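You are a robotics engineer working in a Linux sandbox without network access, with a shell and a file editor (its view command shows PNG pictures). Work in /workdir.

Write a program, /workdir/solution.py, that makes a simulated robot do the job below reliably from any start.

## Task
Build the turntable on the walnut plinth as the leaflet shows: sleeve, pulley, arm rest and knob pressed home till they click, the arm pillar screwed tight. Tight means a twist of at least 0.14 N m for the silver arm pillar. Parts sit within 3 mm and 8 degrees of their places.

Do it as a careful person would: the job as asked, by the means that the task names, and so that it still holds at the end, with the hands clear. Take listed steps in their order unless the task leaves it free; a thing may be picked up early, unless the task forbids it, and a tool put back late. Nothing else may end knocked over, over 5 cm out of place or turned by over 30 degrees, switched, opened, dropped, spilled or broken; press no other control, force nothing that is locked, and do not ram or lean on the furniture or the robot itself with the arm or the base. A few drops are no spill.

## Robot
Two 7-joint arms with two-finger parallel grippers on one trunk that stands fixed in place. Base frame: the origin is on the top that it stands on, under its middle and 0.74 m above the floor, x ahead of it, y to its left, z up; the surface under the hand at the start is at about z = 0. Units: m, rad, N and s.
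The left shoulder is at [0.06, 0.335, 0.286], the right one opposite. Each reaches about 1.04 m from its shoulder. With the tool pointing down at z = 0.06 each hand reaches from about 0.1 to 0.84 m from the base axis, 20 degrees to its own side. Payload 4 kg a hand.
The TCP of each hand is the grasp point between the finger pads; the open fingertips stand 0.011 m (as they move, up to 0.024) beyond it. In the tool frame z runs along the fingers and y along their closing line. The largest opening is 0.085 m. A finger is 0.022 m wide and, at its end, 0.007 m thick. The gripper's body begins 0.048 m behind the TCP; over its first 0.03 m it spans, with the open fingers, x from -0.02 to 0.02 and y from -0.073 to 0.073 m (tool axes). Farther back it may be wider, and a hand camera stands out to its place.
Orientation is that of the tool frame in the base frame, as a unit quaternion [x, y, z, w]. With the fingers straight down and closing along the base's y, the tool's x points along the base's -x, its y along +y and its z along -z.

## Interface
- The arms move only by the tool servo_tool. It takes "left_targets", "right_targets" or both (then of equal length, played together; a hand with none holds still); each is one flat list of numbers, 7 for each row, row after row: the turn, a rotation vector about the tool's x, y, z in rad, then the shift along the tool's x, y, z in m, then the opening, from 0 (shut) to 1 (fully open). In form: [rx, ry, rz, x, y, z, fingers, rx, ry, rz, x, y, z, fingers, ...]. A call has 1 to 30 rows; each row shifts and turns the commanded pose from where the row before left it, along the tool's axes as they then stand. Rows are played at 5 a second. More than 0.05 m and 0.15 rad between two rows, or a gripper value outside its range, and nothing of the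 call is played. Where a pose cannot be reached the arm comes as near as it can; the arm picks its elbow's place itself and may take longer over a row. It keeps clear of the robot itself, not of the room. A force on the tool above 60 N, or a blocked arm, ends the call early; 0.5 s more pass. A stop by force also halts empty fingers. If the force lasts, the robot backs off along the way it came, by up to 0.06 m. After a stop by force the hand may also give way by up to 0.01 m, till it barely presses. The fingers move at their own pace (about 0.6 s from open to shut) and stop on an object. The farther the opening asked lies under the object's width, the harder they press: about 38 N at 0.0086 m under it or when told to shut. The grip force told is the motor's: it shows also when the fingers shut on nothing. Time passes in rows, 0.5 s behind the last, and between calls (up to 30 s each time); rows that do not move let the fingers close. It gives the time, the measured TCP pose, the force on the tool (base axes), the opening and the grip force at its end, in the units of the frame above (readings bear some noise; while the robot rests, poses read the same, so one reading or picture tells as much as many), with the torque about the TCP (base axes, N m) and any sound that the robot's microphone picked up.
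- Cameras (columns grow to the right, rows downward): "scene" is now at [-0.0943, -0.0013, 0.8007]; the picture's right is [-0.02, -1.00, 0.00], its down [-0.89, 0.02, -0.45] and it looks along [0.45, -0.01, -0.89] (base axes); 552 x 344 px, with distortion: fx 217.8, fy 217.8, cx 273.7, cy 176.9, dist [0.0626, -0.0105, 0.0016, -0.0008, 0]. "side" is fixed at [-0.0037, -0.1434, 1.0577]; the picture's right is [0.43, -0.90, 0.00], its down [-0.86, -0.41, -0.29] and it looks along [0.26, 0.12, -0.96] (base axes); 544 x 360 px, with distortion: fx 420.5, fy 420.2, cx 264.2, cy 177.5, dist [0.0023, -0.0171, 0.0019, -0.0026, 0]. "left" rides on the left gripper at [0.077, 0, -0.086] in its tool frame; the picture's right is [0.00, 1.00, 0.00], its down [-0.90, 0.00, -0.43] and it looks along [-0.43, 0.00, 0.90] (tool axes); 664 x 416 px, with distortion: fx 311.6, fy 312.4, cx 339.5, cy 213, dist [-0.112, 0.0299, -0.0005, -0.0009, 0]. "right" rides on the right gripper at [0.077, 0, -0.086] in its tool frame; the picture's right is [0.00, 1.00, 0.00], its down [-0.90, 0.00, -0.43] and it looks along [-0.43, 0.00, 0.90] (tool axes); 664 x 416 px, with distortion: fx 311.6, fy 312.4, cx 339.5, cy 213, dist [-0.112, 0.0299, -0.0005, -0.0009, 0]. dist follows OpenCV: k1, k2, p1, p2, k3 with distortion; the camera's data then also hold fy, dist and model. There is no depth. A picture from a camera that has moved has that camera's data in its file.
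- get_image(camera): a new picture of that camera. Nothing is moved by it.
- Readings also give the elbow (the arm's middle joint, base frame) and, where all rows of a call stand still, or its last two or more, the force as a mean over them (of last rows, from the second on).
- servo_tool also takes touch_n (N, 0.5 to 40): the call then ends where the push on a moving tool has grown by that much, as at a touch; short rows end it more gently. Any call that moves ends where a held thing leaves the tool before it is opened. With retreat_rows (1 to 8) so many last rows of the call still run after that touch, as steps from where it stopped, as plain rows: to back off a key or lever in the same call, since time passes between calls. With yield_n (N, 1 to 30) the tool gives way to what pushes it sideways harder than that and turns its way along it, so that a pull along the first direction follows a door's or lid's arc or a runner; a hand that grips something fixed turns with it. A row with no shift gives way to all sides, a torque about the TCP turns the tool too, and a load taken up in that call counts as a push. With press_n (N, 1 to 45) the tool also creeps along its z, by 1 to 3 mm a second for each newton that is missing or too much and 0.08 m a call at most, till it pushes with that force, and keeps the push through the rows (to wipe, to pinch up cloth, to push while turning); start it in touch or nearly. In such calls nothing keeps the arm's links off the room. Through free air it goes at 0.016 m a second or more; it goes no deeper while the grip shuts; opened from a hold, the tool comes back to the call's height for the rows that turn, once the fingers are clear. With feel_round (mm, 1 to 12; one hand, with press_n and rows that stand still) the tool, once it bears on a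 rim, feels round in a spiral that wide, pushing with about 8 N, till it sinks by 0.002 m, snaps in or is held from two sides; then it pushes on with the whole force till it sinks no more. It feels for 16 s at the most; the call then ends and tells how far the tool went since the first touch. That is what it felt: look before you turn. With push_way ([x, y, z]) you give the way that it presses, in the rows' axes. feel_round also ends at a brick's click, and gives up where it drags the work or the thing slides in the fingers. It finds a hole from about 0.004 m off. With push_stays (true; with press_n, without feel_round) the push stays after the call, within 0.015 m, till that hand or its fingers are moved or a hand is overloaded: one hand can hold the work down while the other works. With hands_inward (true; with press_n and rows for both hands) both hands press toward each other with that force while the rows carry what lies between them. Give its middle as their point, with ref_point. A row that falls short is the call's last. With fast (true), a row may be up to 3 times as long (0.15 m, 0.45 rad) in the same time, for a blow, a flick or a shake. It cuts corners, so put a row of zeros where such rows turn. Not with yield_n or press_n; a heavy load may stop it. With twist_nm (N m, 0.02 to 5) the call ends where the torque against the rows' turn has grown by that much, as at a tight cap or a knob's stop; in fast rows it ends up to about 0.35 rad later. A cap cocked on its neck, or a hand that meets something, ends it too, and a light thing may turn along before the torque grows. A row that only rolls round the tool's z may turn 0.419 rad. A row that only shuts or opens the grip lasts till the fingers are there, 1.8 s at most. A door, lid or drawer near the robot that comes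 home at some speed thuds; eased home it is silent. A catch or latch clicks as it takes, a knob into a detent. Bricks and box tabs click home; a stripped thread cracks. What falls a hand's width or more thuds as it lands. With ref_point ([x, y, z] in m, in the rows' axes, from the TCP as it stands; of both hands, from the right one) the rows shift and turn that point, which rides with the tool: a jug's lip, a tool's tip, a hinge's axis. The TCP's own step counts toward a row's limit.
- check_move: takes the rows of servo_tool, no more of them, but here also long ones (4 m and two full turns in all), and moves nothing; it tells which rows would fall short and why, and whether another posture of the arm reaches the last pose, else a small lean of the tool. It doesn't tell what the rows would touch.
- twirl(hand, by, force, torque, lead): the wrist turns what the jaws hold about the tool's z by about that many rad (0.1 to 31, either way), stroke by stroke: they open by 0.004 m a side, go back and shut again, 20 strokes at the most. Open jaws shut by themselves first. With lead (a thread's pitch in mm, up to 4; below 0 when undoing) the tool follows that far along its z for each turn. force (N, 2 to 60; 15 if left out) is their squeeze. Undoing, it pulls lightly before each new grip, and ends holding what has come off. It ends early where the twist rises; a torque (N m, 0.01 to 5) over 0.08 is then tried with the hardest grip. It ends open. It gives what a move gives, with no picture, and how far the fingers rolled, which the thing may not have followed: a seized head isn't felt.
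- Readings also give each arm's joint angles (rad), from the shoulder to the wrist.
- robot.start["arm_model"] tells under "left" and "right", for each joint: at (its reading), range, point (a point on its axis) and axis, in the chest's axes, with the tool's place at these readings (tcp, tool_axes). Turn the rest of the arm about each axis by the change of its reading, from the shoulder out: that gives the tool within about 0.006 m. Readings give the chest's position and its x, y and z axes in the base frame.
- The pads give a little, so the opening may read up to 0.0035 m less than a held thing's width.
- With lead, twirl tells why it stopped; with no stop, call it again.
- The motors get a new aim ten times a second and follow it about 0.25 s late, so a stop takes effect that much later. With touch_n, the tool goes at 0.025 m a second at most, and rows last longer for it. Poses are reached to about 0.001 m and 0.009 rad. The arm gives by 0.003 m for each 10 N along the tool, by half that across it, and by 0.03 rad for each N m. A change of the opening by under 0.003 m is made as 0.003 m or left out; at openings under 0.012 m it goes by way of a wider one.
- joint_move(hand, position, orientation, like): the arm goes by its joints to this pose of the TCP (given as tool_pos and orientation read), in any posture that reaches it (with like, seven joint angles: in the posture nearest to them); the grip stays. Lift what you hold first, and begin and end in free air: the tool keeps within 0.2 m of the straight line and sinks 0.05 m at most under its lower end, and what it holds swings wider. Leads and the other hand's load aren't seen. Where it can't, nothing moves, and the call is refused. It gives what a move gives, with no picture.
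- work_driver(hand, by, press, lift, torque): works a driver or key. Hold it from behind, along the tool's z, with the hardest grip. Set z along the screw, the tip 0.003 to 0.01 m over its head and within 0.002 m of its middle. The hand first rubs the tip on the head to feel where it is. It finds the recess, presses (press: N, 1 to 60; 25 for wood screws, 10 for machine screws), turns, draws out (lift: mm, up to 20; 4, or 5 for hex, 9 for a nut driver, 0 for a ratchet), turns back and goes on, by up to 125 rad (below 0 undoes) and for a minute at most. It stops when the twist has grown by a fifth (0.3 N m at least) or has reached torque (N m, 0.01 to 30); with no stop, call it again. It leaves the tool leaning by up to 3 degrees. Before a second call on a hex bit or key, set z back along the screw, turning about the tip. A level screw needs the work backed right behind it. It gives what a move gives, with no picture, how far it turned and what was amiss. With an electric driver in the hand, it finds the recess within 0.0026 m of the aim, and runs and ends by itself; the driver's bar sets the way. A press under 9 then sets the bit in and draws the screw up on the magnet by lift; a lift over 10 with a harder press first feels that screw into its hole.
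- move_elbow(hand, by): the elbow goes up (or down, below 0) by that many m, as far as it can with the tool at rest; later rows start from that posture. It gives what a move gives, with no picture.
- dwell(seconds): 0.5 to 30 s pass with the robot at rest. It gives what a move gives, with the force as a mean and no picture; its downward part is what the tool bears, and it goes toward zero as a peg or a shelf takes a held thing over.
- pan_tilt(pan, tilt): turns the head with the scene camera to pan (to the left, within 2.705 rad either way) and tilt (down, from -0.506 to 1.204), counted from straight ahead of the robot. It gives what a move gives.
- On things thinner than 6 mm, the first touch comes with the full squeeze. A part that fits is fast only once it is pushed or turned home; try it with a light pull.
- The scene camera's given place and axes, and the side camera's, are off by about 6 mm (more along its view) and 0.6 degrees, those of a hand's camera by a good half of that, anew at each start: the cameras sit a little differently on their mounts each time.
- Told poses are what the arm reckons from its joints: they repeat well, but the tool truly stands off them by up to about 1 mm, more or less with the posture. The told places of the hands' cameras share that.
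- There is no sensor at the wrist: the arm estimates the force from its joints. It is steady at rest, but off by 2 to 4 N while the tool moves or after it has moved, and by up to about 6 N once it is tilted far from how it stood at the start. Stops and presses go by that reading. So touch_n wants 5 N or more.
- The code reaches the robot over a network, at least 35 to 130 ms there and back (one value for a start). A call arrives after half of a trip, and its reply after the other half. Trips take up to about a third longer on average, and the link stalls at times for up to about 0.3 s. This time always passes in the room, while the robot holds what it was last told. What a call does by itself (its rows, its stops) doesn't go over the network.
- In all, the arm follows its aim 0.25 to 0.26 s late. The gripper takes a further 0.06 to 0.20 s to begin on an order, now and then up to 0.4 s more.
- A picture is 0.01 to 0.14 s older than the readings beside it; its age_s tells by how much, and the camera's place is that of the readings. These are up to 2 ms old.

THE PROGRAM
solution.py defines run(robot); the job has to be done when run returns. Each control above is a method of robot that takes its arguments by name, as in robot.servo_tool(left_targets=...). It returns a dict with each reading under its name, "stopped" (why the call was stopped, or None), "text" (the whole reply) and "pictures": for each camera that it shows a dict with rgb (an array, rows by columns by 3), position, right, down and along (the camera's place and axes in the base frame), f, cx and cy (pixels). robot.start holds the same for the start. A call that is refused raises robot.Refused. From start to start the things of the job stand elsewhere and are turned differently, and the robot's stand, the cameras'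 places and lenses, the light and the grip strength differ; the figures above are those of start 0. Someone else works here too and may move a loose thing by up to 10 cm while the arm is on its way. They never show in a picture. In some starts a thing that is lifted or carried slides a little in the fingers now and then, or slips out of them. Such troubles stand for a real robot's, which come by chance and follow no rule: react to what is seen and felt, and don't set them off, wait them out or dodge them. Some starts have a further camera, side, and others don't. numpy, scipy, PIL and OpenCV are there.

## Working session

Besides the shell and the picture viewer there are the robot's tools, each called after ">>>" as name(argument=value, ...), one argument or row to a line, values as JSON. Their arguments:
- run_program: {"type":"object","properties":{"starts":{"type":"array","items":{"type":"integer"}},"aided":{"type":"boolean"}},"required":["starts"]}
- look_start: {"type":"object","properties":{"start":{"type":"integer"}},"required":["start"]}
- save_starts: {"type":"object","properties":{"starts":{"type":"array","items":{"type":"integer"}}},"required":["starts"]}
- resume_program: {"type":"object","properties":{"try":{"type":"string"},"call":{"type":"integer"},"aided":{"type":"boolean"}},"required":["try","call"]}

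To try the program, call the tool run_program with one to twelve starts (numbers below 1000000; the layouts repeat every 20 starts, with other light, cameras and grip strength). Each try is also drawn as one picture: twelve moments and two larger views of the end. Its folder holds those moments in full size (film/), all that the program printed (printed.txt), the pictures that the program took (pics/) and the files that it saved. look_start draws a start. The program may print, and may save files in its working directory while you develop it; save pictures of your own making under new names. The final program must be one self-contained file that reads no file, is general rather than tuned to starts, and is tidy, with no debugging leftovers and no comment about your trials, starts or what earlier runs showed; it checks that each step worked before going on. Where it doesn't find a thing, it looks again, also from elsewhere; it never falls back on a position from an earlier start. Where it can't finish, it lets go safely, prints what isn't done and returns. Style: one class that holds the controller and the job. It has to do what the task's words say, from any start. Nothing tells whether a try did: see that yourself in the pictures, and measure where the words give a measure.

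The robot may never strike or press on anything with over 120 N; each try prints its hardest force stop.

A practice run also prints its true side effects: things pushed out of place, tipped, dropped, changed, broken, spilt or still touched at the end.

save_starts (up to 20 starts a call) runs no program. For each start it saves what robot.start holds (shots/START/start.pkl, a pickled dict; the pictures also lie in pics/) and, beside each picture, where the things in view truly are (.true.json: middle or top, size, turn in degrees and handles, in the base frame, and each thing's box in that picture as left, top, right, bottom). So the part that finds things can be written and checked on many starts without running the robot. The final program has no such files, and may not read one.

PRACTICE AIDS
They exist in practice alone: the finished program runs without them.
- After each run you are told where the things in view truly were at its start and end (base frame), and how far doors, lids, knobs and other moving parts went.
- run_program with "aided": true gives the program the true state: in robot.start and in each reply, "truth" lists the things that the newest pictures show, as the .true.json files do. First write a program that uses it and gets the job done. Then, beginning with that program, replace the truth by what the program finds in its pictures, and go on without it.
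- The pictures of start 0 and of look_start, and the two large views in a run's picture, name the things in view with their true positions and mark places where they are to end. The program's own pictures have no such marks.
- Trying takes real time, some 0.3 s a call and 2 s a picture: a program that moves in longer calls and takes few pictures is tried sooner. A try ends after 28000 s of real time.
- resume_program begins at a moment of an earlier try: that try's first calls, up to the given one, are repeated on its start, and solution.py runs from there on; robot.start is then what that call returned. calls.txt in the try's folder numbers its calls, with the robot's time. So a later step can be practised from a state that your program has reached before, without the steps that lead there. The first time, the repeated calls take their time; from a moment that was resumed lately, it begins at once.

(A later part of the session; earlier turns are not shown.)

```bash
cd /workdir && cat src/c_move.py src/f_plan.py
```

```text
class TurntableBuilder:
    """Drives both arms and does the job."""

    def __init__(self, robot):
        self.robot = robot
        self.state = dict(robot.start)
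        self.arms = {hand: self.arm_facts(robot.start["arm_model"][hand]) for hand in HANDS}
        self.aim = {hand: self.pose(hand) for hand in HANDS}
        self.jaws = {hand: OPEN for hand in HANDS}
        self.load = {hand: None for hand in HANDS}
        self.lens = {hand: self.lens_of(robot.start["pictures"][hand]) for hand in HANDS}
        self.mount = {hand: CAMERA_MOUNT for hand in HANDS}
        self.calibrated, self.parked = set(), set()
        self.plinth = self.board = self.leaflet = None
        self.clutter = []
        self.where, self.last_seen = {}, {}
        self.fitted = []
        self.sounds = ""

    # ------------------------------------------------------------ readings and plain moves

    def call(self, control, **arguments):
        reply = getattr(self.robot, control)(**arguments)
        self.state.update(reply)
        self.sounds += " ".join(line for line in reply["text"].splitlines() if line.startswith("heard"))
        return reply

    def pose(self, hand):
        return frame(Rotation.from_quat(self.state[hand + "_orientation"]).as_matrix(),
                     self.state[hand + "_tool_pos"])

    def joints(self, hand):
        return np.array(self.state[hand + "_joint angles"])

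    def opening(self, hand):
        return float(self.state[hand + "_grip_width"])

    def rows(self, hand, poses, step=np.inf, spin=np.inf):
        """The servo's rows that lead from the present aim through the poses."""
        rows, last = [], self.aim[hand]
        for pose in poses:
            length, angle = apart(last, pose)
            count = int(max(1, np.ceil(length / step), np.ceil(angle / spin)))
            stops = [between(last, pose, k / count) for k in range(count + 1)]
            for one, two in zip(stops, stops[1:]):
                move = inverse(one) @ two
                rows.append([*turn_vector(move[:3, :3]), *move[:3, 3], self.jaws[hand] / OPEN])
            last = pose
        return np.array(rows)

    def glide(self, hand, poses, step=0.045, spin=0.14, **options):
        """Move through the poses; tells why the move was cut short, if it was."""
        rows = self.rows(hand, poses, step, spin)
        for chunk in np.array_split(rows, int(np.ceil(len(rows) / 30))):
            reply = self.call("servo_tool", **{hand + "_targets": chunk.ravel().tolist()}, **options)
            if reply["stopped"]:
                self.aim[hand] = self.pose(hand)
                if "left the tool" in reply["stopped"] and self.load[hand]:
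                    raise Setback(f"the {self.load[hand].name} slipped out of the fingers")
                return reply["stopped"]
        length, angle = apart(self.pose(hand), poses[-1])
        self.aim[hand] = poses[-1] if length < 0.006 and angle < 0.05 and "press_n" not in options else self.pose(hand)
        return None

    def go(self, hand, poses, **options):
        """Move through free air, and make sure of having arrived."""
        stopped = self.glide(hand, poses, **options)
        length, angle = apart(self.pose(hand), poses[-1])
        if stopped or length > 0.006 or angle > 0.05:
            raise Setback(f"the {hand} hand did not get there ({stopped or 'out of reach'})")

    def steady(self, hand, pose):
        """Go to a pose near by, and take out what the servo leaves of the way."""
        self.go(hand, [pose])
        for _ in range(2):
            here = self.pose(hand)
            miss = np.r_[pose[:3, 3] - here[:3, 3], turn_vector(pose[:3, :3] @ here[:3, :3].T)]
            if np.linalg.norm(miss * (1, 1, 0.5, 0.04, 0.04, 0.04)) > 0.0005:
                self.go(hand, [nudged(self.aim[hand], 0.8 * miss)])

    def shift(self, hand, by, **options):
        """Move the aim by so much, whether or not the tool follows; tells why the move was cut short."""
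        return self.glide(hand, [shifted(self.aim[hand], by)], **options)

    def lower(self, hand, by, force):
        """Move straight down that far, or till the push has grown by the force; tells whether it touched."""
        return bool(self.shift(hand, -by * EZ, step=0.003, touch_n=force))

    def set_jaws(self, hand, opening):
        self.jaws[hand] = float(np.clip(opening, 0, OPEN))
        self.glide(hand, [self.aim[hand]] * 2)

    # ------------------------------------------------------------ kinematics

    def arm_facts(self, told):
        arm = SimpleNamespace(at=np.array(told["at"]), limit=np.array(told["range"]),
                              point=np.array(told["point"]) + self.state["chest position"], axis=unit(told["axis"]),
                              tool=frame(Rotation.from_matrix(np.array(told["tool_axes"]).T).as_matrix(),
                                         np.array(told["tcp"]) + self.state["chest position"]))
        points, axes, tool = (a[0] for a in self.forward(arm, np.zeros((1, 7))))
        arm.sign = np.sign(axes[:, 1] + axes[:, 2])
        arm.shoulder = np.r_[points[0, :2], points[1, 2]]
        arm.upper, arm.fore = points[3, 2] - points[1, 2], points[5, 2] - points[3, 2]
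        arm.offset, arm.hand = points[6, 1] - points[0, 1], tool[2, 3] - points[5, 2]
        arm.upright = tool[:3, :3]
        return arm

    @staticmethod
    def forward(arm, postures):
        """The joints' places and axes and the tool's pose for an array of postures."""
        moved = np.tile(np.eye(4), (len(postures), 1, 1))
        points, axes = [], []
        for j in range(7):
            points.append(moved[:, :3, :3] @ arm.point[j] + moved[:, :3, 3])
            axes.append(moved[:, :3, :3] @ arm.axis[j])
            step = np.tile(np.eye(4), (len(postures), 1, 1))
            step[:, :3, :3] = Rotation.from_rotvec((postures[:, j, None] - arm.at[j]) * arm.axis[j]).as_matrix()
            step[:, :3, 3] = arm.point[j] - step[:, :3, :3] @ arm.point[j]
            moved = moved @ step
        return np.stack(points, 1), np.stack(axes, 1), moved @ arm.tool

    def postures(self, hand, poses):
        """Elbow-up joint angles for the poses, and how far they keep from the joints' ends."""
        arm = self.arms[hand]
        wrist = poses[:, :3, 3] - arm.hand * poses[:, :3, 2] - arm.shoulder
        radius = np.sqrt(np.maximum(wrist[:, 0] ** 2 + wrist[:, 1] ** 2 - arm.offset ** 2, 1e-6))
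        azimuth = np.arctan2(wrist[:, 1], wrist[:, 0]) - np.arctan2(arm.offset, radius)
        span = radius ** 2 + wrist[:, 2] ** 2
        elbow = np.arccos(np.clip((span - arm.upper ** 2 - arm.fore ** 2) / (2 * arm.upper * arm.fore), -1, 1))
        shoulder = (np.arctan2(radius, wrist[:, 2])
                    - np.arctan2(arm.fore * np.sin(elbow), arm.upper + arm.fore * np.cos(elbow)))
        forearm = Rotation.from_euler("ZY", np.c_[azimuth, shoulder + elbow]).as_matrix()
        rest = forearm.transpose(0, 2, 1) @ poses[:, :3, :3] @ arm.upright.T
        angles = arm.sign * np.c_[azimuth, shoulder, 0 * azimuth, elbow, np.arctan2(rest[:, 1, 2], rest[:, 0, 2]),
                                  np.arccos(np.clip(rest[:, 2, 2], -1, 1)), np.arctan2(rest[:, 2, 1], -rest[:, 2, 0])]
        room = np.minimum(angles - arm.limit[:, 0], arm.limit[:, 1] - angles)
        # Keep off the stretched elbow, the straight wrist and the wrist's turn, which wanders with the elbow.
        room = np.c_[room[:, :4], room[:, 4] - 0.8, room[:, 5], 0.4 * room[:, 6], elbow - 0.3, abs(angles[:, 5]) - 0.1]
        return angles, room.min(1)

    def arm_spheres(self, hand, postures):
        """Spheres along the upper arm and the forearm, with their radii."""
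        points = self.forward(self.arms[hand], postures)[0]
        links = [(1, 3, k) for k in (0.25, 0.5, 0.75, 1)] + [(3, 5, k) for k in (0.2, 0.4, 0.6, 0.8)]
        return (np.stack([points[:, a] + k * (points[:, b] - points[:, a]) for a, b, k in links], 1),
                np.array([0.055, 0.05, 0.055, 0.07, 0.055, 0.05, 0.05, 0.055]))

    def column(self, hand):
        x, y = self.arms[hand].shoulder[:2] / MM
        return [cylinder(98, 0, 220, x, y), cylinder(130, 220, 340, x, y)]

    def arm_solids(self, hand):
        """The arm as it now stands, for the other arm to keep clear of."""
        points = self.forward(self.arms[hand], self.joints(hand)[None])[0][0] / MM
        tool = self.pose(hand)
        return ([rod(120, points[1], points[3]), rod(115, points[3], points[5]),
                 rod(130, points[3] - 60 * EZ, points[3] + 60 * EZ)]
                + placed([cylinder(100, -360, -130), block((-55, 100), (-76, 76), (-175, 25))], tool))

    @staticmethod
    def other(hand):
        return HANDS[hand == HANDS[0]]

    # ------------------------------------------------------------ keeping clear

    def obstacles(self, without=()):
        """The solids on and round the table, less the named parts."""
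        solids = [block((-2000, 2000), (-2000, 2000), (-100, 0))] + self.clutter
        solids += placed(PLINTH.solids + [block((-100, 100), (-140, 140), (0, 25))], self.plinth)
        solids += placed(BOARD.solids + SURROUNDINGS, self.board)
        solids += placed(LEAFLET.solids + LEAFLET_STAND, self.leaflet)
        for name, pose in self.where.items():
            if name not in without:
                solids += placed(PARTS[name].solids, pose)
        return solids

    def room_for(self, hand, poses, spheres, solids, other_arm=True):
        """For each pose: the gap of the hand's spheres to the robot or of the arm to anything, and the joints' room."""
        angles, room = self.postures(hand, poses)
        links, radii = self.arm_spheres(hand, angles)
        robot = MAST + self.column(self.other(hand)) + (self.arm_solids(self.other(hand)) if other_arm else [])
        gap = np.minimum(clearance(robot + self.column(hand), carry_all(poses, spheres[:, :3]), spheres[:, 3], 0.04).min(1),
                         clearance(robot + solids, links, radii, 0.04).min(1))
        return gap, room

    def moving_spheres(self, hand):
        spheres = hand_spheres(self.opening(hand) if self.load[hand] else self.jaws[hand])
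        if self.load[hand]:
            held = body_spheres(PARTS[self.load[hand].name])
            spheres = np.vstack([spheres, np.c_[carry(self.load[hand].pose, held[:, :3]), held[:, 3]]])
        return spheres

    def sweep(self, hand, start, end):
        """Poses along the even turn of all joints from one pose to the other."""
        arm = self.arms[hand]
        ends = self.postures(hand, np.array([start, end]))[0]
        if apart(start, self.aim[hand])[1] < 0.1:
            ends[0, 6] += 2 * np.pi * np.round((self.joints(hand)[6] - ends[0, 6]) / (2 * np.pi))
        fine = self.forward(arm, np.linspace(*ends, 60))[2]
        effort = np.cumsum([0] + [max(length / 0.04, angle / 0.13) for length, angle in map(apart, fine, fine[1:])])
        count = int(np.ceil(effort[-1] + 1e-6))
        shares = np.interp(np.linspace(0, effort[-1], count + 1), effort, np.linspace(0, 1, 60)) if count > 1 else (0, 1)
        poses = self.forward(arm, ends[0] + np.outer(shares, ends[1] - ends[0]))[2]
        first, last = inverse(poses[0]) @ start, inverse(poses[-1]) @ end
        return [pose @ between(first, last, share) for pose, share in zip(poses, shares)]

    def drawn_in(self, hand, pose, farthest, share=1.0):
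        """The pose brought toward the arm's base, till its wrist is no farther from the shoulder than that."""
        wrist = pose[:3, 3] - self.arms[hand].hand * pose[:3, 2] - self.arms[hand].shoulder
        allowed = np.sqrt(max(farthest ** 2 - wrist[2] ** 2, 0.27 ** 2))
        return shifted(pose, -share * unit(wrist * (1, 1, 0)) * max(0, np.hypot(*wrist[:2]) - allowed))

    def route(self, hand, goal):
        """The lowest clear way to the goal: up, across and down."""
        start = self.aim[hand]
        spheres, solids = self.moving_spheres(hand), self.obstacles()
        for height, draw_in in [(h, 0) for h in (0, 0.09, 0.12, 0.16, 0.2, 0.26, 0.33)] + [(0.2, 1), (0.33, 1)]:
            path = self.sweep(hand, *(self.drawn_in(hand, shifted(pose, EZ * (height - pose[2, 3])), 0.72)
                                      if height > pose[2, 3] else pose for pose in (start, goal)))
            path = [self.drawn_in(hand, pose, 0, draw_in * min(1, 3 * min(k, len(path) - 1 - k) / len(path)))
                    for k, pose in enumerate(path)]
            poses = np.array([start, goal] + path + [between(start, path[0], 0.5), between(goal, path[-1], 0.5)])
            gap = self.room_for(hand, poses, spheres, solids)[0]
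            gaps = clearance(solids, carry_all(poses, spheres[:, :3]), spheres[:, 3]).min(1)
            if (gaps[2:-2].min() > min(0.02, gaps[:2].max() - 0.002) and gaps[-2:].min() > min(0.005, gaps[:2].min()) - 0.002
                    and gap[2:].min() > min(0.02, gap[:2].min() - 0.002)):
                return [pose for pose in path if min(sum(apart(pose, start)), sum(apart(pose, goal))) > 1e-4] + [goal]
        return None

    def shortfall(self, hand, poses):
        """What the robot has against this way, or None."""
        kept = sorted(set(np.linspace(0, len(poses) - 1, min(len(poses), 24)).astype(int)) | {max(0, len(poses) - 2)})
        try:
            reply = self.robot.check_move(**{hand + "_targets": self.rows(hand, [poses[k] for k in kept]).ravel().tolist()})
        except self.robot.Refused:
            return None
        return reply["text"] if "would fall short" in reply["text"] else None

    def unwind(self, hand):
        """Turn the shoulder back if the servo has let it wander; tells whether it did."""
        here = self.aim[hand]
        high = shifted(here, EZ * max(0, 0.24 - here[2, 3]))
        (like,), (room,) = self.postures(hand, high[None])
        if np.abs(self.joints(hand) - like)[:3].max() < 0.5 or room < 0:
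            return False
        self.glide(hand, [high])
        try:
            self.call("joint_move", hand=hand, position=high[:3, 3].tolist(), like=like.tolist(),
                      orientation=Rotation.from_matrix(high[:3, :3]).as_quat().tolist())
        except self.robot.Refused:
            return False
        self.aim[hand] = high if apart(self.pose(hand), high)[0] < 0.003 else self.pose(hand)
        return True

    def travel(self, hand, goal, onward=()):
        """Go to the goal if it, and the poses after it, can be reached; tells whether the hand went."""
        self.aim[hand] = self.pose(hand)
        if np.abs(self.joints(hand)[[0, 2]]).max() > 2.3:
            self.unwind(hand)
        for may_unwind in (True, False):
            path = self.route(hand, goal)
            if path is None:
                break
            if not self.shortfall(hand, path + list(onward)):
                self.parked.discard(hand)
                self.go(hand, path)
                return True
            if not (may_unwind and self.unwind(hand)):
                break
        return False

    def park(self, hand):
        """Fold the arm away to its own side."""
        arm, side = self.arms[hand], 1 if hand == "left" else -1
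        for azimuth, height in ((1.7, 0.2), (2.0, 0.2), (1.3, 0.25), (0.9, 0.3), (0.4, 0.3)):
            goal = frame(tool_turn(side * azimuth + np.pi), arm.shoulder * (1, 1, 0) + 0.27 * heading(side * azimuth)
                         + height * EZ)
            if hand in self.parked or self.travel(hand, goal):
                self.parked.add(hand)
                return

    # ------------------------------------------------------------ planning a carry

    def seat(self, name):
        """The pose in which a part is home."""
        if name == "counterweight" and "tonearm" in self.fitted:
            return self.where["tonearm"] @ frame(None, STEPS[name].seat - STEPS["tonearm"].seat)
        return self.plinth @ frame(None, STEPS[name].seat)

    def margin(self, name, tools, width, play):
        """How many times over (up to three) the hand has the room that it needs, with this play round the part."""
        shut = hand_spheres(width)
        spheres = np.vstack([hand_spheres(width + play), shut[shut[:, 2] == shut[:, 2].max()]])
        needed = 0.001 + 0.06 * (fingertip(width) - spheres[:, 2])
        gaps = clearance(self.obstacles([name]), carry_all(tools, spheres[:, :3]), spheres[:, 3], 3 * needed)
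        return (gaps / needed).min(1)

    def grips(self, name, pose, ways=None):
        """For each hand, hold and spin about its axis: the tool's pose at a part, and how well the hand fits there."""
        ways = ways or holds(name)
        spins = np.array([pose @ frame(turn(spin * EZ)) for spin in ways.spins])
        tools = (spins[None] @ ways.tools[:, None]).reshape(-1, 4, 4)
        widths, merit = np.repeat(ways.widths, len(spins)), np.full((2, len(tools)), -np.inf)
        floor = self.ground(carry(pose, PARTS[name].edges[:, :3])).min()
        for width in np.unique(widths):
            spheres = hand_spheres(width)
            able = np.nonzero((widths == width) & (tools[:, 2, 2] < -0.3) & (np.abs(tools[:, 2, 1]) < 0.45))[0]
            heights = tools[able, 2, :3] @ spheres[:, :3].T + tools[able, 2, 3:] - spheres[:, 3]
            able = able[heights.min(1) > floor + 0.001]
            if not len(able):
                continue
            fit = np.full(len(tools), -np.inf)
            tight = self.margin(name, tools[able], width, 0.004)
            able, tight = able[tight > 1], tight[tight > 1]
            if not len(able):
                continue
            fit[able] = (0.3 * self.margin(name, tools[able], width, 0.011).clip(-2, 2) - 0.8 / tight
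                         - 2 * np.abs(tools[able, 2, 1]) - 0.7 * np.arccos(-tools[able, 2, 2].clip(-1, 1)))
            for k, hand in enumerate(HANDS):
                gap, room = self.room_for(hand, tools[able], spheres[spheres[:, 3] > 0.006], self.obstacles([name]), False)
                room = np.minimum(room, self.postures(hand, frame(None, 0.06 * EZ) @ tools[able])[1])
                merit[k, able] = np.where((gap > 0.012) & (room > 0.06),
                                          fit[able] - 0.15 / room.clip(0.06, 0.4) - 0.02 / gap.clip(0.012, 1), -np.inf)
        shape = (len(ways.tools), len(spins))
        return SimpleNamespace(ways=ways, pose=pose, tools=tools.reshape(*shape, 4, 4), merit=merit.reshape(2, *shape))

    def takings(self, name, pose):
        """The grips on a part as it lies; one that is alike at both ends counts either way up."""
        part = PARTS[name]
        return [self.grips(name, p) for p in [pose, pose @ frame(turn(np.pi * EX), 2 * part.middle)][:1 + part.reversible]]

    def carries(self, starts, end, count=1, straight=False):
        """The best ways to carry a part from the grips at one pose to those at another.

        straight: the tool's z has to run along the part's axis."""
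        ways, plans = end.ways, []
        for start, (k, hand) in product(starts, enumerate(HANDS)):
            able = np.nonzero(np.isfinite(start.merit[k].max(1) + end.merit[k].max(1))
                              & (np.abs(ways.leans) < (0.01 if straight else 4)))[0]
            if not len(able):
                continue
            wrists = [self.postures(hand, g.tools[able].reshape(-1, 4, 4))[0][:, 6].reshape(len(able), -1) for g in (start, end)]
            merit = (ways.merits[able, None, None] + start.merit[k, able, :, None] + end.merit[k, able, None, :]
                     - 0.04 * np.abs(wrists[0][:, :, None] - wrists[1][:, None, :])
                     - 0.4 * (hand in self.parked) - 0.4 * (hand not in self.calibrated))
            for _ in range(count):
                h, i, j = np.unravel_index(merit.argmax(), merit.shape)
                if np.isfinite(merit[h, i, j]):
                    pick, drop = start.tools[able[h], i], end.tools[able[h], j]
                    plans.append(SimpleNamespace(hand=hand, merit=merit[h, i, j], width=ways.widths[able[h]], start=start.pose,
                                                 pick=pick, drop=drop, end=drop @ inverse(pick) @ start.pose))
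                    alike = np.abs(ways.leans[able] - ways.leans[able[h]]) < 0.2
                    near = [np.cos(ways.spins - ways.spins[n]) > 0.8 for n in (i, j)]
                    merit -= 0.4 * alike[:, None, None] * (1.0 * near[0][:, None] + near[1])
                    merit[h, i, j] = -np.inf
        return sorted(plans, key=lambda plan: -plan.merit)

    def free_spots(self, name, count):
        """Flat places with room all round, where a part may be put down for a new grip."""
        feet = self.feet()[::3, ::3].reshape(-1, 3)
        around = (PARTS[name].radius + 0.012) * np.array([heading(k * np.pi / 4) for k in range(8)])
        feet = feet[np.ptp(self.ground(feet[:, None] + around), axis=1) == 0]
        standing = [s for s in self.obstacles([name]) + MAST if not (s.half[:2] > 0.09).all()]
        gaps = np.min([distance(standing, feet + z * EZ) - 0.5 * z for z in (0.008, 0.03, 0.07)], 0) - PARTS[name].radius
        gaps = np.minimum(gaps, np.where(feet[:, 2] < 0.03, distance(placed(DECK.solids, self.plinth), feet + 0.03 * EZ), 1) - 0.04)
        reach = [np.abs(np.linalg.norm((feet - self.arms[hand].shoulder)[:, :2], axis=1) - 0.47) for hand in HANDS]
        merit = np.minimum(gaps, 0.05) - 0.1 * np.max(reach, 0) - 0.2 * np.min(reach, 0)
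        spots = []
        while len(spots) < count:
            spots.append(feet[merit.argmax()])
            merit[np.linalg.norm(feet - spots[-1], axis=1) < 0.1] = -np.inf
        return spots

    def stops(self, name, count):
        """Poses in which a part may be put down: for each free spot, each way that it rests and each heading."""
        part = PARTS[name]
        for spot, tilt in product(self.free_spots(name, count), part.tilts[1:] if name == "hub" else part.tilts):
            for yaw in np.arange(8 if 0 < tilt < np.pi or part.keyed else 1) * np.pi / 4:
                rotation = turn(yaw * EZ) @ turn(tilt * EY)
                pose = frame(rotation, spot - rotation @ part.middle)
                yield shifted(pose, (spot[2] - lowest(part, pose)) * EZ)

    def detours(self, name, starts, goal, straight):
        """Ways to put a part down elsewhere or otherwise, from where it is best carried on to its goal."""
        plans = []
        for pose in self.stops(name, 2):
            stop = self.grips(name, pose)
            first = self.carries(starts, stop, 2)
            onward = first and self.carries([stop], goal, straight=straight)
            for plan in first:
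                plan.merit += onward[0].merit if onward else -10 - angle_between(pose[:3, 2], EZ)
            plans += first
        return sorted(plans, key=lambda plan: -plan.merit)

    def drops(self, hand, ends):
        """The tool's poses that bring the held part, as it sits in the fingers, to one of the ends; the best first."""
        load, options = self.load[hand], []
        ways = hold_set([(inverse(load.pose), load.width, 0, 0)], PARTS[load.name].spins)
        for end in ends:
            grips = self.grips(load.name, end, ways)
            merit = grips.merit[HANDS.index(hand), 0] - 0.1 * self.effort(hand, grips.tools[0])
            options += [option for option in zip(merit, grips.tools[0]) if np.isfinite(option[0])]
        return [tool for _, tool in sorted(options, key=lambda option: -option[0])]
```

```bash
cd /workdir && cat src/d_see.py src/g_hands.py src/z_run.py
```

```text
    # ------------------------------------------------------------ looking

    @staticmethod
    def lens_of(picture):
        return SimpleNamespace(fx=picture["f"], fy=picture.get("fy", picture["f"]), cx=picture["cx"], cy=picture["cy"],
                               dist=np.array(picture.get("dist", np.zeros(5))), size=picture["rgb"].shape[1::-1])

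    def look(self, hand):
        picture = self.call("get_image", camera=hand)["pictures"][hand]
        image = cv2.GaussianBlur(picture["rgb"].astype(np.float32), (0, 0), 0.7)
        field = edge_field(image)
        return SimpleNamespace(hand=hand, tool=self.pose(hand), opening=self.opening(hand), lens=self.lens[hand],
                               image=image, field=field, materials=materials(image, field))

    def camera(self, view):
        return view.tool @ self.mount[view.hand]

    def seen_edges(self, view, camera, thing, pose, screens=()):
        """The edges of a thing that show in a view, in the thing's frame."""
        eye = carry(inverse(pose), camera[:3, 3])
        edges = outline(thing, eye)
        local = carry(inverse(camera) @ pose, edges[:, :3])
        edges = edges[(local[:, 2] > 0.04) & in_picture(view.lens, project(view.lens, local))]
        edges = edges[~hidden(thing.solids, edges[:, :3], eye)]
        screens = placed(finger_solids(view.opening), view.tool) + list(screens)
        return edges[~hidden(screens, carry(pose, edges[:, :3]), camera[:3, 3])]

    def fit_edges(self, arrange, count, reaches, screens=()):
        """Fit `count` unknowns, each in units of its uncertainty, to the edges in the pictures.

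        arrange(x) lists (view, camera pose, thing, thing's pose); the result is x and the share of edges found."""
        x, found = np.zeros(count), 0.0
        for reach in reaches:
            probes = [arrange(x + 0.01 * step) for step in np.eye(count)]
            slopes, offsets, contrasts = [], [], []
            for k, (view, camera, thing, pose) in enumerate(arrange(x)):
                edges = self.seen_edges(view, camera, thing, pose, screens)
                if len(edges) < 5:
                    continue
                pixels, normals = edge_pixels(view.lens, inverse(camera) @ pose, edges)
                moved = [project(view.lens, carry(inverse(p[k][1]) @ p[k][3], edges[:, :3])) for p in probes]
                slopes.append(((np.array(moved) - pixels) * normals).sum(-1).T / 0.01)
                offset, contrast = find_edges(view.image, pixels, normals, reach)
                offsets.append(offset)
                contrasts.append(contrast)
            if not slopes:
                return x, 0.0
            slope, offset, contrast = np.vstack(slopes), np.concatenate(offsets), np.concatenate(contrasts)
            step = np.zeros(count)
            for tolerance in (1.0, 0.4, 0.25, 0.25, 0.25):
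                miss = offset - slope @ step
                weight = contrast ** 2 / (contrast ** 2 + 64) / (1 + (miss / (tolerance * reach)) ** 2)
                step = np.linalg.solve(slope.T @ (slope * weight[:, None]) + np.eye(count),
                                       slope.T @ (weight * offset) - x)
            x = x + step
            found = float(np.mean((np.abs(offset - slope @ step) < 0.8) & (contrast > 4)))
        return x, found

    def refine(self, thing, pose, views, spread, reaches, screens=()):
        """Fit a thing's pose; spread gives the uncertainty of its six freedoms (or a matrix of them)."""
        spread = np.diag(spread) if np.ndim(spread) == 1 else spread
        spread = spread[:, np.abs(spread).sum(0) > 0]
        x, found = self.fit_edges(lambda x: [(v, self.camera(v), thing, nudged(pose, spread @ x)) for v in views],
                                  spread.shape[1], reaches, screens)
        return nudged(pose, spread @ x), found

    def vantages(self, hand, target, distances, leans=(-0.3, 0, 0.25), pitches=(-0.25, 0)):
        """Clear poses from which the hand's camera has the target in sight, with the effort to get there."""
        poses = []
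        for azimuth, lean, far, pitch in product(np.arange(24) * np.pi / 12, leans, distances, pitches):
            camera = frame(tool_turn(azimuth, lean)) @ self.mount[hand]
            eye = target - far * camera[:3, :3] @ (0, np.sin(pitch), np.cos(pitch))
            poses.append(frame(tool_turn(azimuth, lean), eye - camera[:3, 3]))
        poses, effort = self.reachable(hand, np.array(poses))
        screens = self.tall_things(hand)
        clear = np.array([not hidden(screens, target + 0.02 * np.array([EX, -EX, EY, -EY]) + 0.012 * EZ,
                                     (pose @ self.mount[hand])[:3, 3]).any() for pose in poses], bool)
        return poses[clear], effort[clear]

    def tall_things(self, hand):
        return (MAST + self.column(hand) + self.column(self.other(hand)) + self.arm_solids(self.other(hand))
                + placed(LEAFLET.solids, self.leaflet) + self.clutter)

    def reachable(self, hand, poses):
        spheres, solids = self.moving_spheres(hand), self.obstacles()
        gap, room = self.room_for(hand, poses, spheres, solids)
        poses = poses[(gap > 0.025) & (room > 0.1)]
        if len(poses):
            poses = poses[clearance(solids, carry_all(poses, spheres[:, :3]), spheres[:, 3]).min(1) > 0.02]
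        return poses, self.effort(hand, poses)

    def effort(self, hand, poses):
        """The largest turn of a joint on the way to each pose."""
        if not len(poses):
            return np.zeros(0)
        angles = self.postures(hand, np.concatenate([self.aim[hand][None], poses]))[0]
        angles[0, 6] = self.joints(hand)[6]
        return np.abs((angles[1:] - angles[0]) * (1.5, 1.5, 1, 1.5, 1, 1, 1)).max(1)

    def look_from(self, hand, poses, costs):
        """A picture from the cheapest of the poses that the arm gets to, or None."""
        for k in np.argsort(costs)[:6]:
            if self.travel(hand, poses[k]):
                return self.look(hand)
        return None

    # ------------------------------------------------------------ the plinth and the cameras

    def glimpse_plinth(self, picture):
        """The plinth's rough pose and how well it stands out: the red-brown oblong in a picture from afar."""
        cell = 0.004
        grid = np.stack(np.meshgrid(np.arange(-0.1, 0.9, cell), np.arange(-0.9, 0.9, cell), PLINTH_TOP * MM,
                                    indexing="ij"), -1)[:, :, 0]
        camera = frame(np.c_[picture["right"], picture["down"], picture["along"]], picture["position"])
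        lens = self.lens_of(picture)
        pixels = project(lens, carry(inverse(camera), grid))
        rgb = sample(picture["rgb"].astype(np.float32), pixels) + 8
        red = np.log(rgb[..., 0] / rgb[..., 1])
        red = np.clip(red - np.median(red), 0.1, 0.5) * in_picture(lens, pixels, 0)
        along, across = np.abs(np.mgrid[-50:51, -50:51] * cell)
        best = (-np.inf, None)
        for yaw in np.radians(np.arange(-40, 41, 2)):
            spin = cv2.getRotationMatrix2D((50, 50), np.degrees(yaw), 1)
            inside, border = (cv2.warpAffine(((along < 0.105 + m) & (across < 0.145 + m)).astype(np.float32), spin,
                                             (101, 101)) for m in (0, 0.02))
            border -= inside
            score = cv2.filter2D(red.astype(np.float32), -1, inside / inside.sum() - border / border.sum())
            at = np.unravel_index(score.argmax(), score.shape)
            if score[at] > best[0]:
                best = (score[at], frame(turn(yaw * EZ), grid[at] * (1, 1, 0)))
        return best

    def find_plinth(self):
        score, pose = self.glimpse_plinth(self.robot.start["pictures"]["scene"])
        for pan in (0, -0.6, 0.6):
            if score > 0.12:
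                break
            self.call("pan_tilt", pan=pan, tilt=1.0)
            score, pose = self.glimpse_plinth(self.call("get_image", camera="scene")["pictures"]["scene"])
        if score <= 0.12:
            raise Setback("the plinth is not to be seen")
        self.plinth = self.board = pose
        self.leaflet = pose @ frame(None, (0.14, 0, 0))

    def adjust(self, hand, views, thing, reaches):
        """Fit the camera's mount, and for the first camera the plinth's pose; tells the share of edges found."""
        views = [v for v in views if len(self.seen_edges(v, self.camera(v), thing, self.plinth)) > 60]
        first = not self.calibrated - {hand}
        mount, plinth = self.mount[hand], self.plinth
        spread = np.r_[[0.003] * 3, [0.007] * 3, np.array([0.01, 0.01, 0, 0, 0, 0.03]) * (1 if first else 0.05),
                       [0.0003] * 3 * len(views)]

        def arrange(x):
            step = x * spread
            return [(view, shifted(view.tool, slack) @ mount @ nudged(np.eye(4), step[:6]), thing,
                     nudged(plinth, step[6:12])) for view, slack in zip(views, step[12:].reshape(-1, 3))]

        x, found = self.fit_edges(arrange, len(spread), reaches)
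        self.mount[hand] = mount @ nudged(np.eye(4), (x * spread)[:6])
        if first:
            self.plinth = self.board = nudged(plinth, (x * spread)[6:12])
        return found

    def calibrate(self, hand):
        """Find how the hand's camera sits on its mount, from views of the plinth from several sides."""
        toward = unit((self.arms[hand].shoulder - self.plinth[:3, 3]) * (1, 1, 0))
        views = []
        for far, lean, aside in ((0.3, -0.2, 0), (0.22, 0, 0.06), (0.3, 0, 0), (0.22, -0.3, -0.06)):
            target = carry(self.plinth, (-0.01, aside, PLINTH_TOP * MM)) + 0.04 * toward
            poses, effort = self.vantages(hand, target, (far, far + 0.05), (lean, lean - 0.15, lean + 0.15), (-0.15,))
            likeness = sum(np.exp(3 * (poses[:, :3, 0] @ v.tool[:3, 0] - 1)) for v in views)
            view = self.look_from(hand, poses, 0.15 * effort + likeness)
            views += [view] if view else []
        if not self.calibrated:
            self.place_plinth(views)
        self.adjust(hand, views, DECK, (12, 12, 12, 8, 8, 8, 5, 4))
        if len(views) < 2 or self.adjust(hand, views, PLINTH, (3, 2, 2, 2)) < 0.45:
            self.mount[hand] = CAMERA_MOUNT
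            raise Setback(f"the {hand} camera does not make out the plinth")
        self.calibrated.add(hand)
        return views

    def best_outline(self, views, shade, poses, inside, outside):
        """The pose at which the pictures' shade falls off most from the inside points to the outside ones."""
        score = np.zeros(len(poses))
        for view in views:
            within, without = (project(view.lens, carry_all(inverse(self.camera(view)) @ poses, points))
                               for points in (inside, outside))
            image = shade(view.image + 10)
            contrast = np.clip(sample(image, within) - sample(image, without), -0.3, 0.3)
            score += (contrast * in_picture(view.lens, within)).sum(1)
        return poses[score.argmax()]

    def place_plinth(self, views):
        """Place the plinth by its red-brown top."""
        corners = np.array([(1, 1), (1, -1), (-1, -1), (-1, 1), (1, 1)])
        inside, outside = (np.vstack([stroke((*a, PLINTH_TOP), (*b, PLINTH_TOP), 2 * size.max() / 12)[:, :3]
                                      for a, b in zip(corners * size, corners[1:] * size)])
                           for size in (np.array([99, 139]), np.array([111, 151])))
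        shifts = np.arange(-0.033, 0.034, 0.003)
        poses = np.array([self.plinth @ frame(turn(yaw * EZ), (x, y, 0))
                          for x, y, yaw in product(shifts, shifts, np.radians(np.arange(-6, 6.1, 1)))])
        self.plinth = self.best_outline(views, lambda rgb: np.log(rgb[..., 0] / rgb[..., 1]), poses, inside, outside)

    def place_leaflet(self, views):
        """Place the leaflet by its white border."""
        rim = np.vstack([stroke((0, -212, 0), (0, 212, 0), 14)] + [stroke((0, y, 0), (0, y, 200), 14) for y in (-212, 212)])
        inward = 0.003 * np.where(rim[:, 2:3] > 0, -np.sign(rim[:, 1:2]) * EY, EZ)
        inside, outside = ((rim[:, :3] + side * inward) @ turn(LEAFLET_LEAN * EY).T for side in (1, -1))
        poses = np.array([self.board @ frame(turn(yaw * EZ), (x, y, 0)) for x, y, yaw in product(
            np.arange(0.125, 0.215, 0.003), np.arange(-0.06, 0.061, 0.003), np.radians(np.arange(-8, 8.1, 0.8)))])
        self.leaflet = self.best_outline(views, lambda rgb: np.log(rgb.min(-1)), poses, inside, outside)

    # ------------------------------------------------------------ looking over the table

    def patch(self, xs, ys, spacing=0.03):
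        """Points on the table, by their extents about the board."""
        return carry(self.board, [(x, y, 0.01) for x in np.arange(xs[0], xs[1] + 1e-6, spacing)
                                  for y in np.arange(ys[0], ys[1] + 1e-6, spacing)])

    def in_sight(self, hand, tool, points):
        """Which of the points a picture from this pose shows well."""
        camera, lens = tool @ self.mount[hand], self.lens[hand]
        local = carry(inverse(camera), points)
        ray = camera[:3, 3] - points
        good = (in_picture(lens, project(lens, local), 25) & (local[:, 2] > 0)
                & (np.linalg.norm(ray, axis=1) < 0.45) & (unit(ray)[:, 2] > 0.68))
        screens = self.tall_things(hand) + placed(DECK.solids, self.plinth) + placed(finger_solids(OPEN), tool)
        good[good] = ~hidden(screens, points[good], camera[:3, 3], 0.004)
        return good

    def survey(self, hand, points, views=(), most=9):
        """Pictures that, with those at hand, show each of the points twice."""
        self.set_jaws(hand, OPEN)
        spots = {tuple(np.round(p[:2] / 0.09) * 0.09) for p in points}
        poses = np.array([frame(tool_turn(azimuth, lean), (x, y, height)) for (x, y), azimuth, (lean, height) in
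                          product(spots, np.arange(8) * np.pi / 4 + 0.3, ((-0.3, 0.21), (0, 0.24)))])
        poses, _ = self.reachable(hand, poses)
        if not len(poses):
            return []
        shows = np.array([self.in_sight(hand, pose, points) for pose in poses])
        wanted = np.full(len(points), 2.0) - sum(self.in_sight(v.hand, v.tool, points) for v in views)
        chosen = []
        while len(chosen) < most:
            gain = shows @ np.maximum(wanted, 0) ** 2
            for pose in chosen:
                gain[np.linalg.norm((poses @ self.mount[hand] - pose @ self.mount[hand])[:, :3, 3], axis=1) < 0.08] = 0
            if gain.max() < 6:
                break
            chosen.append(poses[gain.argmax()])
            wanted = wanted - shows[gain.argmax()]
        taken = []
        while chosen:
            pose = chosen.pop(int(self.effort(hand, np.array(chosen)).argmin()))
            if self.travel(hand, pose):
                taken.append(self.look(hand))
        return taken

    # ------------------------------------------------------------ taking and putting down

    def held(self, hand):
        """The pose of the part in the hand."""
        return self.pose(hand) @ self.load[hand].pose

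    def holding(self, hand):
        return self.load[hand] is not None and abs(self.opening(hand) - self.load[hand].width + 0.001) < 0.004

    def ready(self, hand):
        """Get the other arm out of this one's way, and this one's camera measured."""
        self.park(self.other(hand))
        if hand not in self.calibrated:
            self.set_jaws(hand, OPEN)
            self.calibrate(hand)

    def play(self, name, tool, width):
        """How much wider than a part the jaws may stand here."""
        return next((p for p in (0.016, 0.011, 0.007) if self.margin(name, tool[None], width, p)[0] > 1.3), 0.004)

    def reach_for(self, name, plans):
        """Bring a hand over the part by the first of the plans that the arm can follow."""
        for plan in plans[:6]:
            self.ready(plan.hand)
            self.jaws[plan.hand] = plan.width and plan.width + self.play(name, plan.pick, plan.width)
            if self.travel(plan.hand, shifted(plan.pick, 0.045 * EZ), [plan.pick]):
                return plan
        return None

    def grip(self, name, plan):
        """Go down round the part under the hand and shut the jaws on it."""
        hand, part = plan.hand, PARTS[name]
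        view, screens = self.look(hand), self.screens([name])
        spread = np.diag([0.002, 0.002, 0.0002, 0, 0, 0.01 * part.keyed])
        pose = self.refine(part, plan.start, [view], spread, (5, 3, 2, 2), screens)[0]
        if apart(pose, plan.start)[0] > 0.004 or not self.is_there(name, pose, [view], screens):
            self.forget(name)
            raise Setback(f"the {name} is no longer where it was")
        pick = pose @ inverse(plan.start) @ plan.pick
        self.steady(hand, shifted(pick, 0.024 * EZ))
        for force in (8, 11):
            left = self.pose(hand)[2, 3] - pick[2, 3]
            if left > 0.0004:
                self.shift(hand, -left * EZ, step=0.006, touch_n=force)
        if self.pose(hand)[2, 3] - pick[2, 3] > 0.0025:
            self.forget(name)
            raise Setback(f"the fingers met something above the {name}")
        self.set_jaws(hand, 0)
        self.load[hand] = SimpleNamespace(name=name, width=plan.width, pose=inverse(self.pose(hand)) @ pose)
        self.forget(name)
        if not self.holding(hand):
            raise Setback(f"the jaws did not get the {name}")

    def rise(self, hand, by):
        self.shift(hand, by * EZ, step=0.02)
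        self.aim[hand] = self.pose(hand)

    def let_go(self, hand, rise=0.05):
        """Open the jaws round the part and draw them up."""
        load = self.load[hand]
        self.where[load.name], self.load[hand] = self.held(hand), None
        self.set_jaws(hand, load.width + max(0.006, min(0.011, self.play(load.name, self.pose(hand), load.width))))
        self.rise(hand, rise)

    def carry_to(self, hand, drops, height):
        """Bring the held part to that high over the first of the tool's poses that the arm gets to."""
        for drop in drops[:8]:
            if self.travel(hand, shifted(drop, height * EZ), [drop]):
                if not self.holding(hand):
                    raise Setback(f"the {self.load[hand].name} is gone from the fingers")
                return drop
        raise Setback(f"the {hand} hand finds no way with the {self.load[hand].name}")

    def put_down(self, hand, drops):
        """Set the held part down on a free spot."""
        name = self.load[hand].name
        drop = self.carry_to(hand, drops, 0.03)
        self.go(hand, [shifted(drop, 0.012 * EZ)])
        self.lower(hand, 0.016, 5)
        self.let_go(hand)
        self.inspect(hand, name)

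    # ------------------------------------------------------------ fitting

    def drift(self, view, screens=()):
        """How far the plinth and what is on it seem shifted from this posture, and the share of edges found."""
        things = [(PLINTH, self.plinth)] + [(PARTS[name], self.where[name]) for name in self.fitted]
        screens = [solid for thing, pose in things for solid in placed(thing.solids, pose)] + list(screens)
        spread = np.array([0.0012, 0.0012, 0.0005, 0, 0, 0.002])

        def moved(x):
            return nudged(self.plinth, x * spread) @ inverse(self.plinth)

        x, found = self.fit_edges(lambda x: [(view, inverse(moved(x)) @ self.camera(view), *thing) for thing in things],
                                  6, (5, 3, 2, 2), screens)
        return moved(x), found

    def study_load(self, hand, view):
        """Fit how the part sits in the fingers, in which it may have slid or tipped."""
        load = self.load[hand]
        part, pose = PARTS[load.name], view.tool @ load.pose
        x, y, z = view.tool[:3, :3].T
        pivot = carry(view.tool, (0, 0, fingertip(load.width) - 0.006))

        def freedoms(shifts, turns):
            return np.block([[shifts, np.cross(turns.T, pose[:3, 3] - pivot).T], [np.zeros((3, 3)), turns]])

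        firm = freedoms(np.c_[0.001 * x, 0.0005 * y, 0.0004 * z], np.c_[0.008 * x, 0.02 * y, 0.01 * z + 0.05 * part.keyed * pose[:3, 2]])
        loose = freedoms(np.c_[0.0015 * x, 0.0005 * y, 0.004 * unit(z - EZ)], np.c_[0.008 * x, 0.1 * y, 0.01 * z + 0.05 * part.keyed * pose[:3, 2]])
        fits = [self.refine(part, pose, [view], firm, (4, 3, 2, 2))[0]]
        fits += [self.refine(part, nudged(pose, loose @ (0, 0, slide, 0, tip, 0)), [view], loose, (5, 3, 2, 2))[0]
                 for slide, tip in product((0, 1, 2), (0, -1.5, 1.5))]
        matches = [self.edge_match(part, fit, [view]).mean() * (0.88 if k else 1) for k, fit in enumerate(fits)]
        load.pose = inverse(view.tool) @ fits[int(np.argmax(matches))]
        if max(matches) < 0.25:
            raise Setback(f"the {load.name} does not sit in the fingers as it should")

    def line_up(self, hand, drops):
        """Bring the held part over its pin or hole; tells the pose in which it will be home, as seen from here."""
        load = self.load[hand]
        part, step = PARTS[load.name], STEPS[load.name]
        for _ in range(3):
            drop = self.carry_to(hand, drops, step.depth + 0.014 + 0.5 * min(load.width, 0.045))
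            view = self.look(hand)
            self.study_load(hand, view)
            drift, found = self.drift(view, placed(part.solids, self.held(hand)))
            if found < 0.35:
                raise Setback("the plinth is not where it was", lost=True)
            home = drift @ self.seat(load.name)
            spin = (inverse(home) @ self.held(hand))[:3, :3]
            spin = np.arctan2(spin[1, 0] - spin[0, 1], spin[0, 0] + spin[1, 1])
            if len(part.spins) < 24:
                spin = part.spins[np.cos(part.spins - spin).argmax()]
            home = home @ frame(turn(spin * EZ))
            length, angle = apart(home @ inverse(load.pose), drop)
            if length < 0.005 and angle < 0.07:
                return home
            drops = self.drops(hand, [self.seat(load.name)])
        raise Setback(f"the {load.name} keeps shifting in the fingers")

    def insert(self, hand, home, short=0.0):
        """Lower the held part onto its pin or into its hole, till it bears or is that short of home."""
        name = self.load[hand].name
        depth = STEPS[name].depth

        def left():
            return self.held(hand)[2, 3] - home[2, 3]

        self.steady(hand, shifted(home @ inverse(self.load[hand].pose), (depth + 0.004) * EZ))
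        felt = False
        for force in (6, 8, 8, 10, 12):
            touched = self.lower(hand, left() - (short or -0.005), force)
            if left() < max(short + 0.001, 0.0022 + THREAD_LENGTH * (name == "pillar")):
                return
            if touched and left() > depth - 0.0015 and force > 6 and not felt:
                self.glide(hand, [self.aim[hand]] * 3, press_n=8, feel_round=4, push_way=(-self.aim[hand][2, :3]).tolist())
                felt = True
        if left() > depth / 2:
            raise Setback(f"the {name} does not go in")

    def touch_top(self, name):
        """Lay the shut fingertips on a part's top; tells the hand, and how far the part stands above its seat."""
        top = PARTS[name].edges[:, 2].max()
        grips = self.grips(name, self.seat(name), top_holds(top, 0, np.arange(12) * np.pi / 12))
        plan = self.reach_for(name, self.carries([grips], grips, 3))
        if not plan:
            raise Setback(f"no hand gets over the {name}")
        hand, drift = plan.hand, self.drift(self.look(plan.hand))[0]
        pose = drift @ plan.pick
        self.steady(hand, shifted(pose, 0.012 * EZ))
        for force in (6, 8):
            touched = self.lower(hand, self.pose(hand)[2, 3] - pose[2, 3] + 0.007, force)
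        if not touched:
            self.forget(name)
            raise Setback(f"the {name} is not on its place")
        return hand, self.pose(hand)[2, 3] - pose[2, 3] - 0.011 * abs(pose[2, 0])

    def clicked(self):
        return "snap" in self.sounds or "click" in self.sounds

    def press(self, hand, most):
        """Push straight down, harder and harder, till there is a click or the push is that hard."""
        total, force = np.zeros(3), np.zeros(3)
        rest = np.array(self.state[hand + "_contact_force"]) * (1, 1, 0)
        while not self.clicked() and force[2] < most - 2 and total[2] > -0.04:
            by = np.r_[np.clip(force[:2] / 5000, -0.001, 0.001), -np.clip((most - force[2]) / 3000, 0.001, 0.004)]
            if self.glide(hand, [shifted(self.aim[hand], by)] * 3):
                return
            total, force = total + by, np.array(self.state[hand + "_contact_force"]) - rest
        self.shift(hand, -total, step=0.006)
        self.aim[hand] = self.pose(hand)

    def press_home(self, name):
        """Press a part that sits on its place till it clicks."""
        for _ in range(2):
            hand, proud = self.touch_top(name)
            if proud < 0.004:
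                self.press(hand, 50)
            self.rise(hand, 0.05)
            if self.clicked():
                return
        raise Setback(f"the {name} does not click")

    def square_rest(self):
        """Take the arm rest by its fork and turn that to the line of the tonearm."""
        ways = top_holds(0.0535, 0.018, np.zeros(1))
        start, seat = self.where["rest"], self.seat("rest")
        seat = shifted(seat, (start[2, 3] - seat[2, 3]) * EZ)
        if start[:3, 0] @ seat[:3, 0] < 0:
            seat = seat @ frame(turn(np.pi * EZ))
        plan = self.reach_for("rest", self.carries([self.grips("rest", start, ways)], self.grips("rest", seat, ways), 3))
        if not plan:
            raise Setback("no hand gets at the arm rest's fork")
        hand = plan.hand
        self.grip("rest", plan)
        axis = frame(None, self.held(hand)[:3, 3])
        yaw = turn_vector(plan.drop[:3, :3] @ self.pose(hand)[:3, :3].T)[2]
        start = self.aim[hand]
        self.go(hand, [axis @ frame(turn(share * yaw * EZ)) @ inverse(axis) @ start for share in np.linspace(0.1, 1, 10)])
        self.set_jaws(hand, plan.width + 0.006)
        self.set_jaws(hand, 0)
        self.press(hand, 20)
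        self.let_go(hand)
        self.where["rest"] = seat

    def screw(self, hand):
        """Run the held pillar down its stud and tighten it."""
        self.where["pillar"], self.load[hand] = self.seat("pillar"), None
        for _ in range(5):
            reply = self.call("twirl", hand=hand, by=31, force=15, torque=PILLAR_TWIST, lead=THREAD_PITCH)
            self.aim[hand], self.jaws[hand] = self.pose(hand), self.opening(hand)
            tight = "torque asked" in (reply["stopped"] or "") and abs(reply["fingers rolled"]) < 0.3
            if tight:
                break
        self.rise(hand, 0.05)
        if not tight:
            raise Setback("the pillar does not come tight")


def run(robot):
    TurntableBuilder(robot).build()
```

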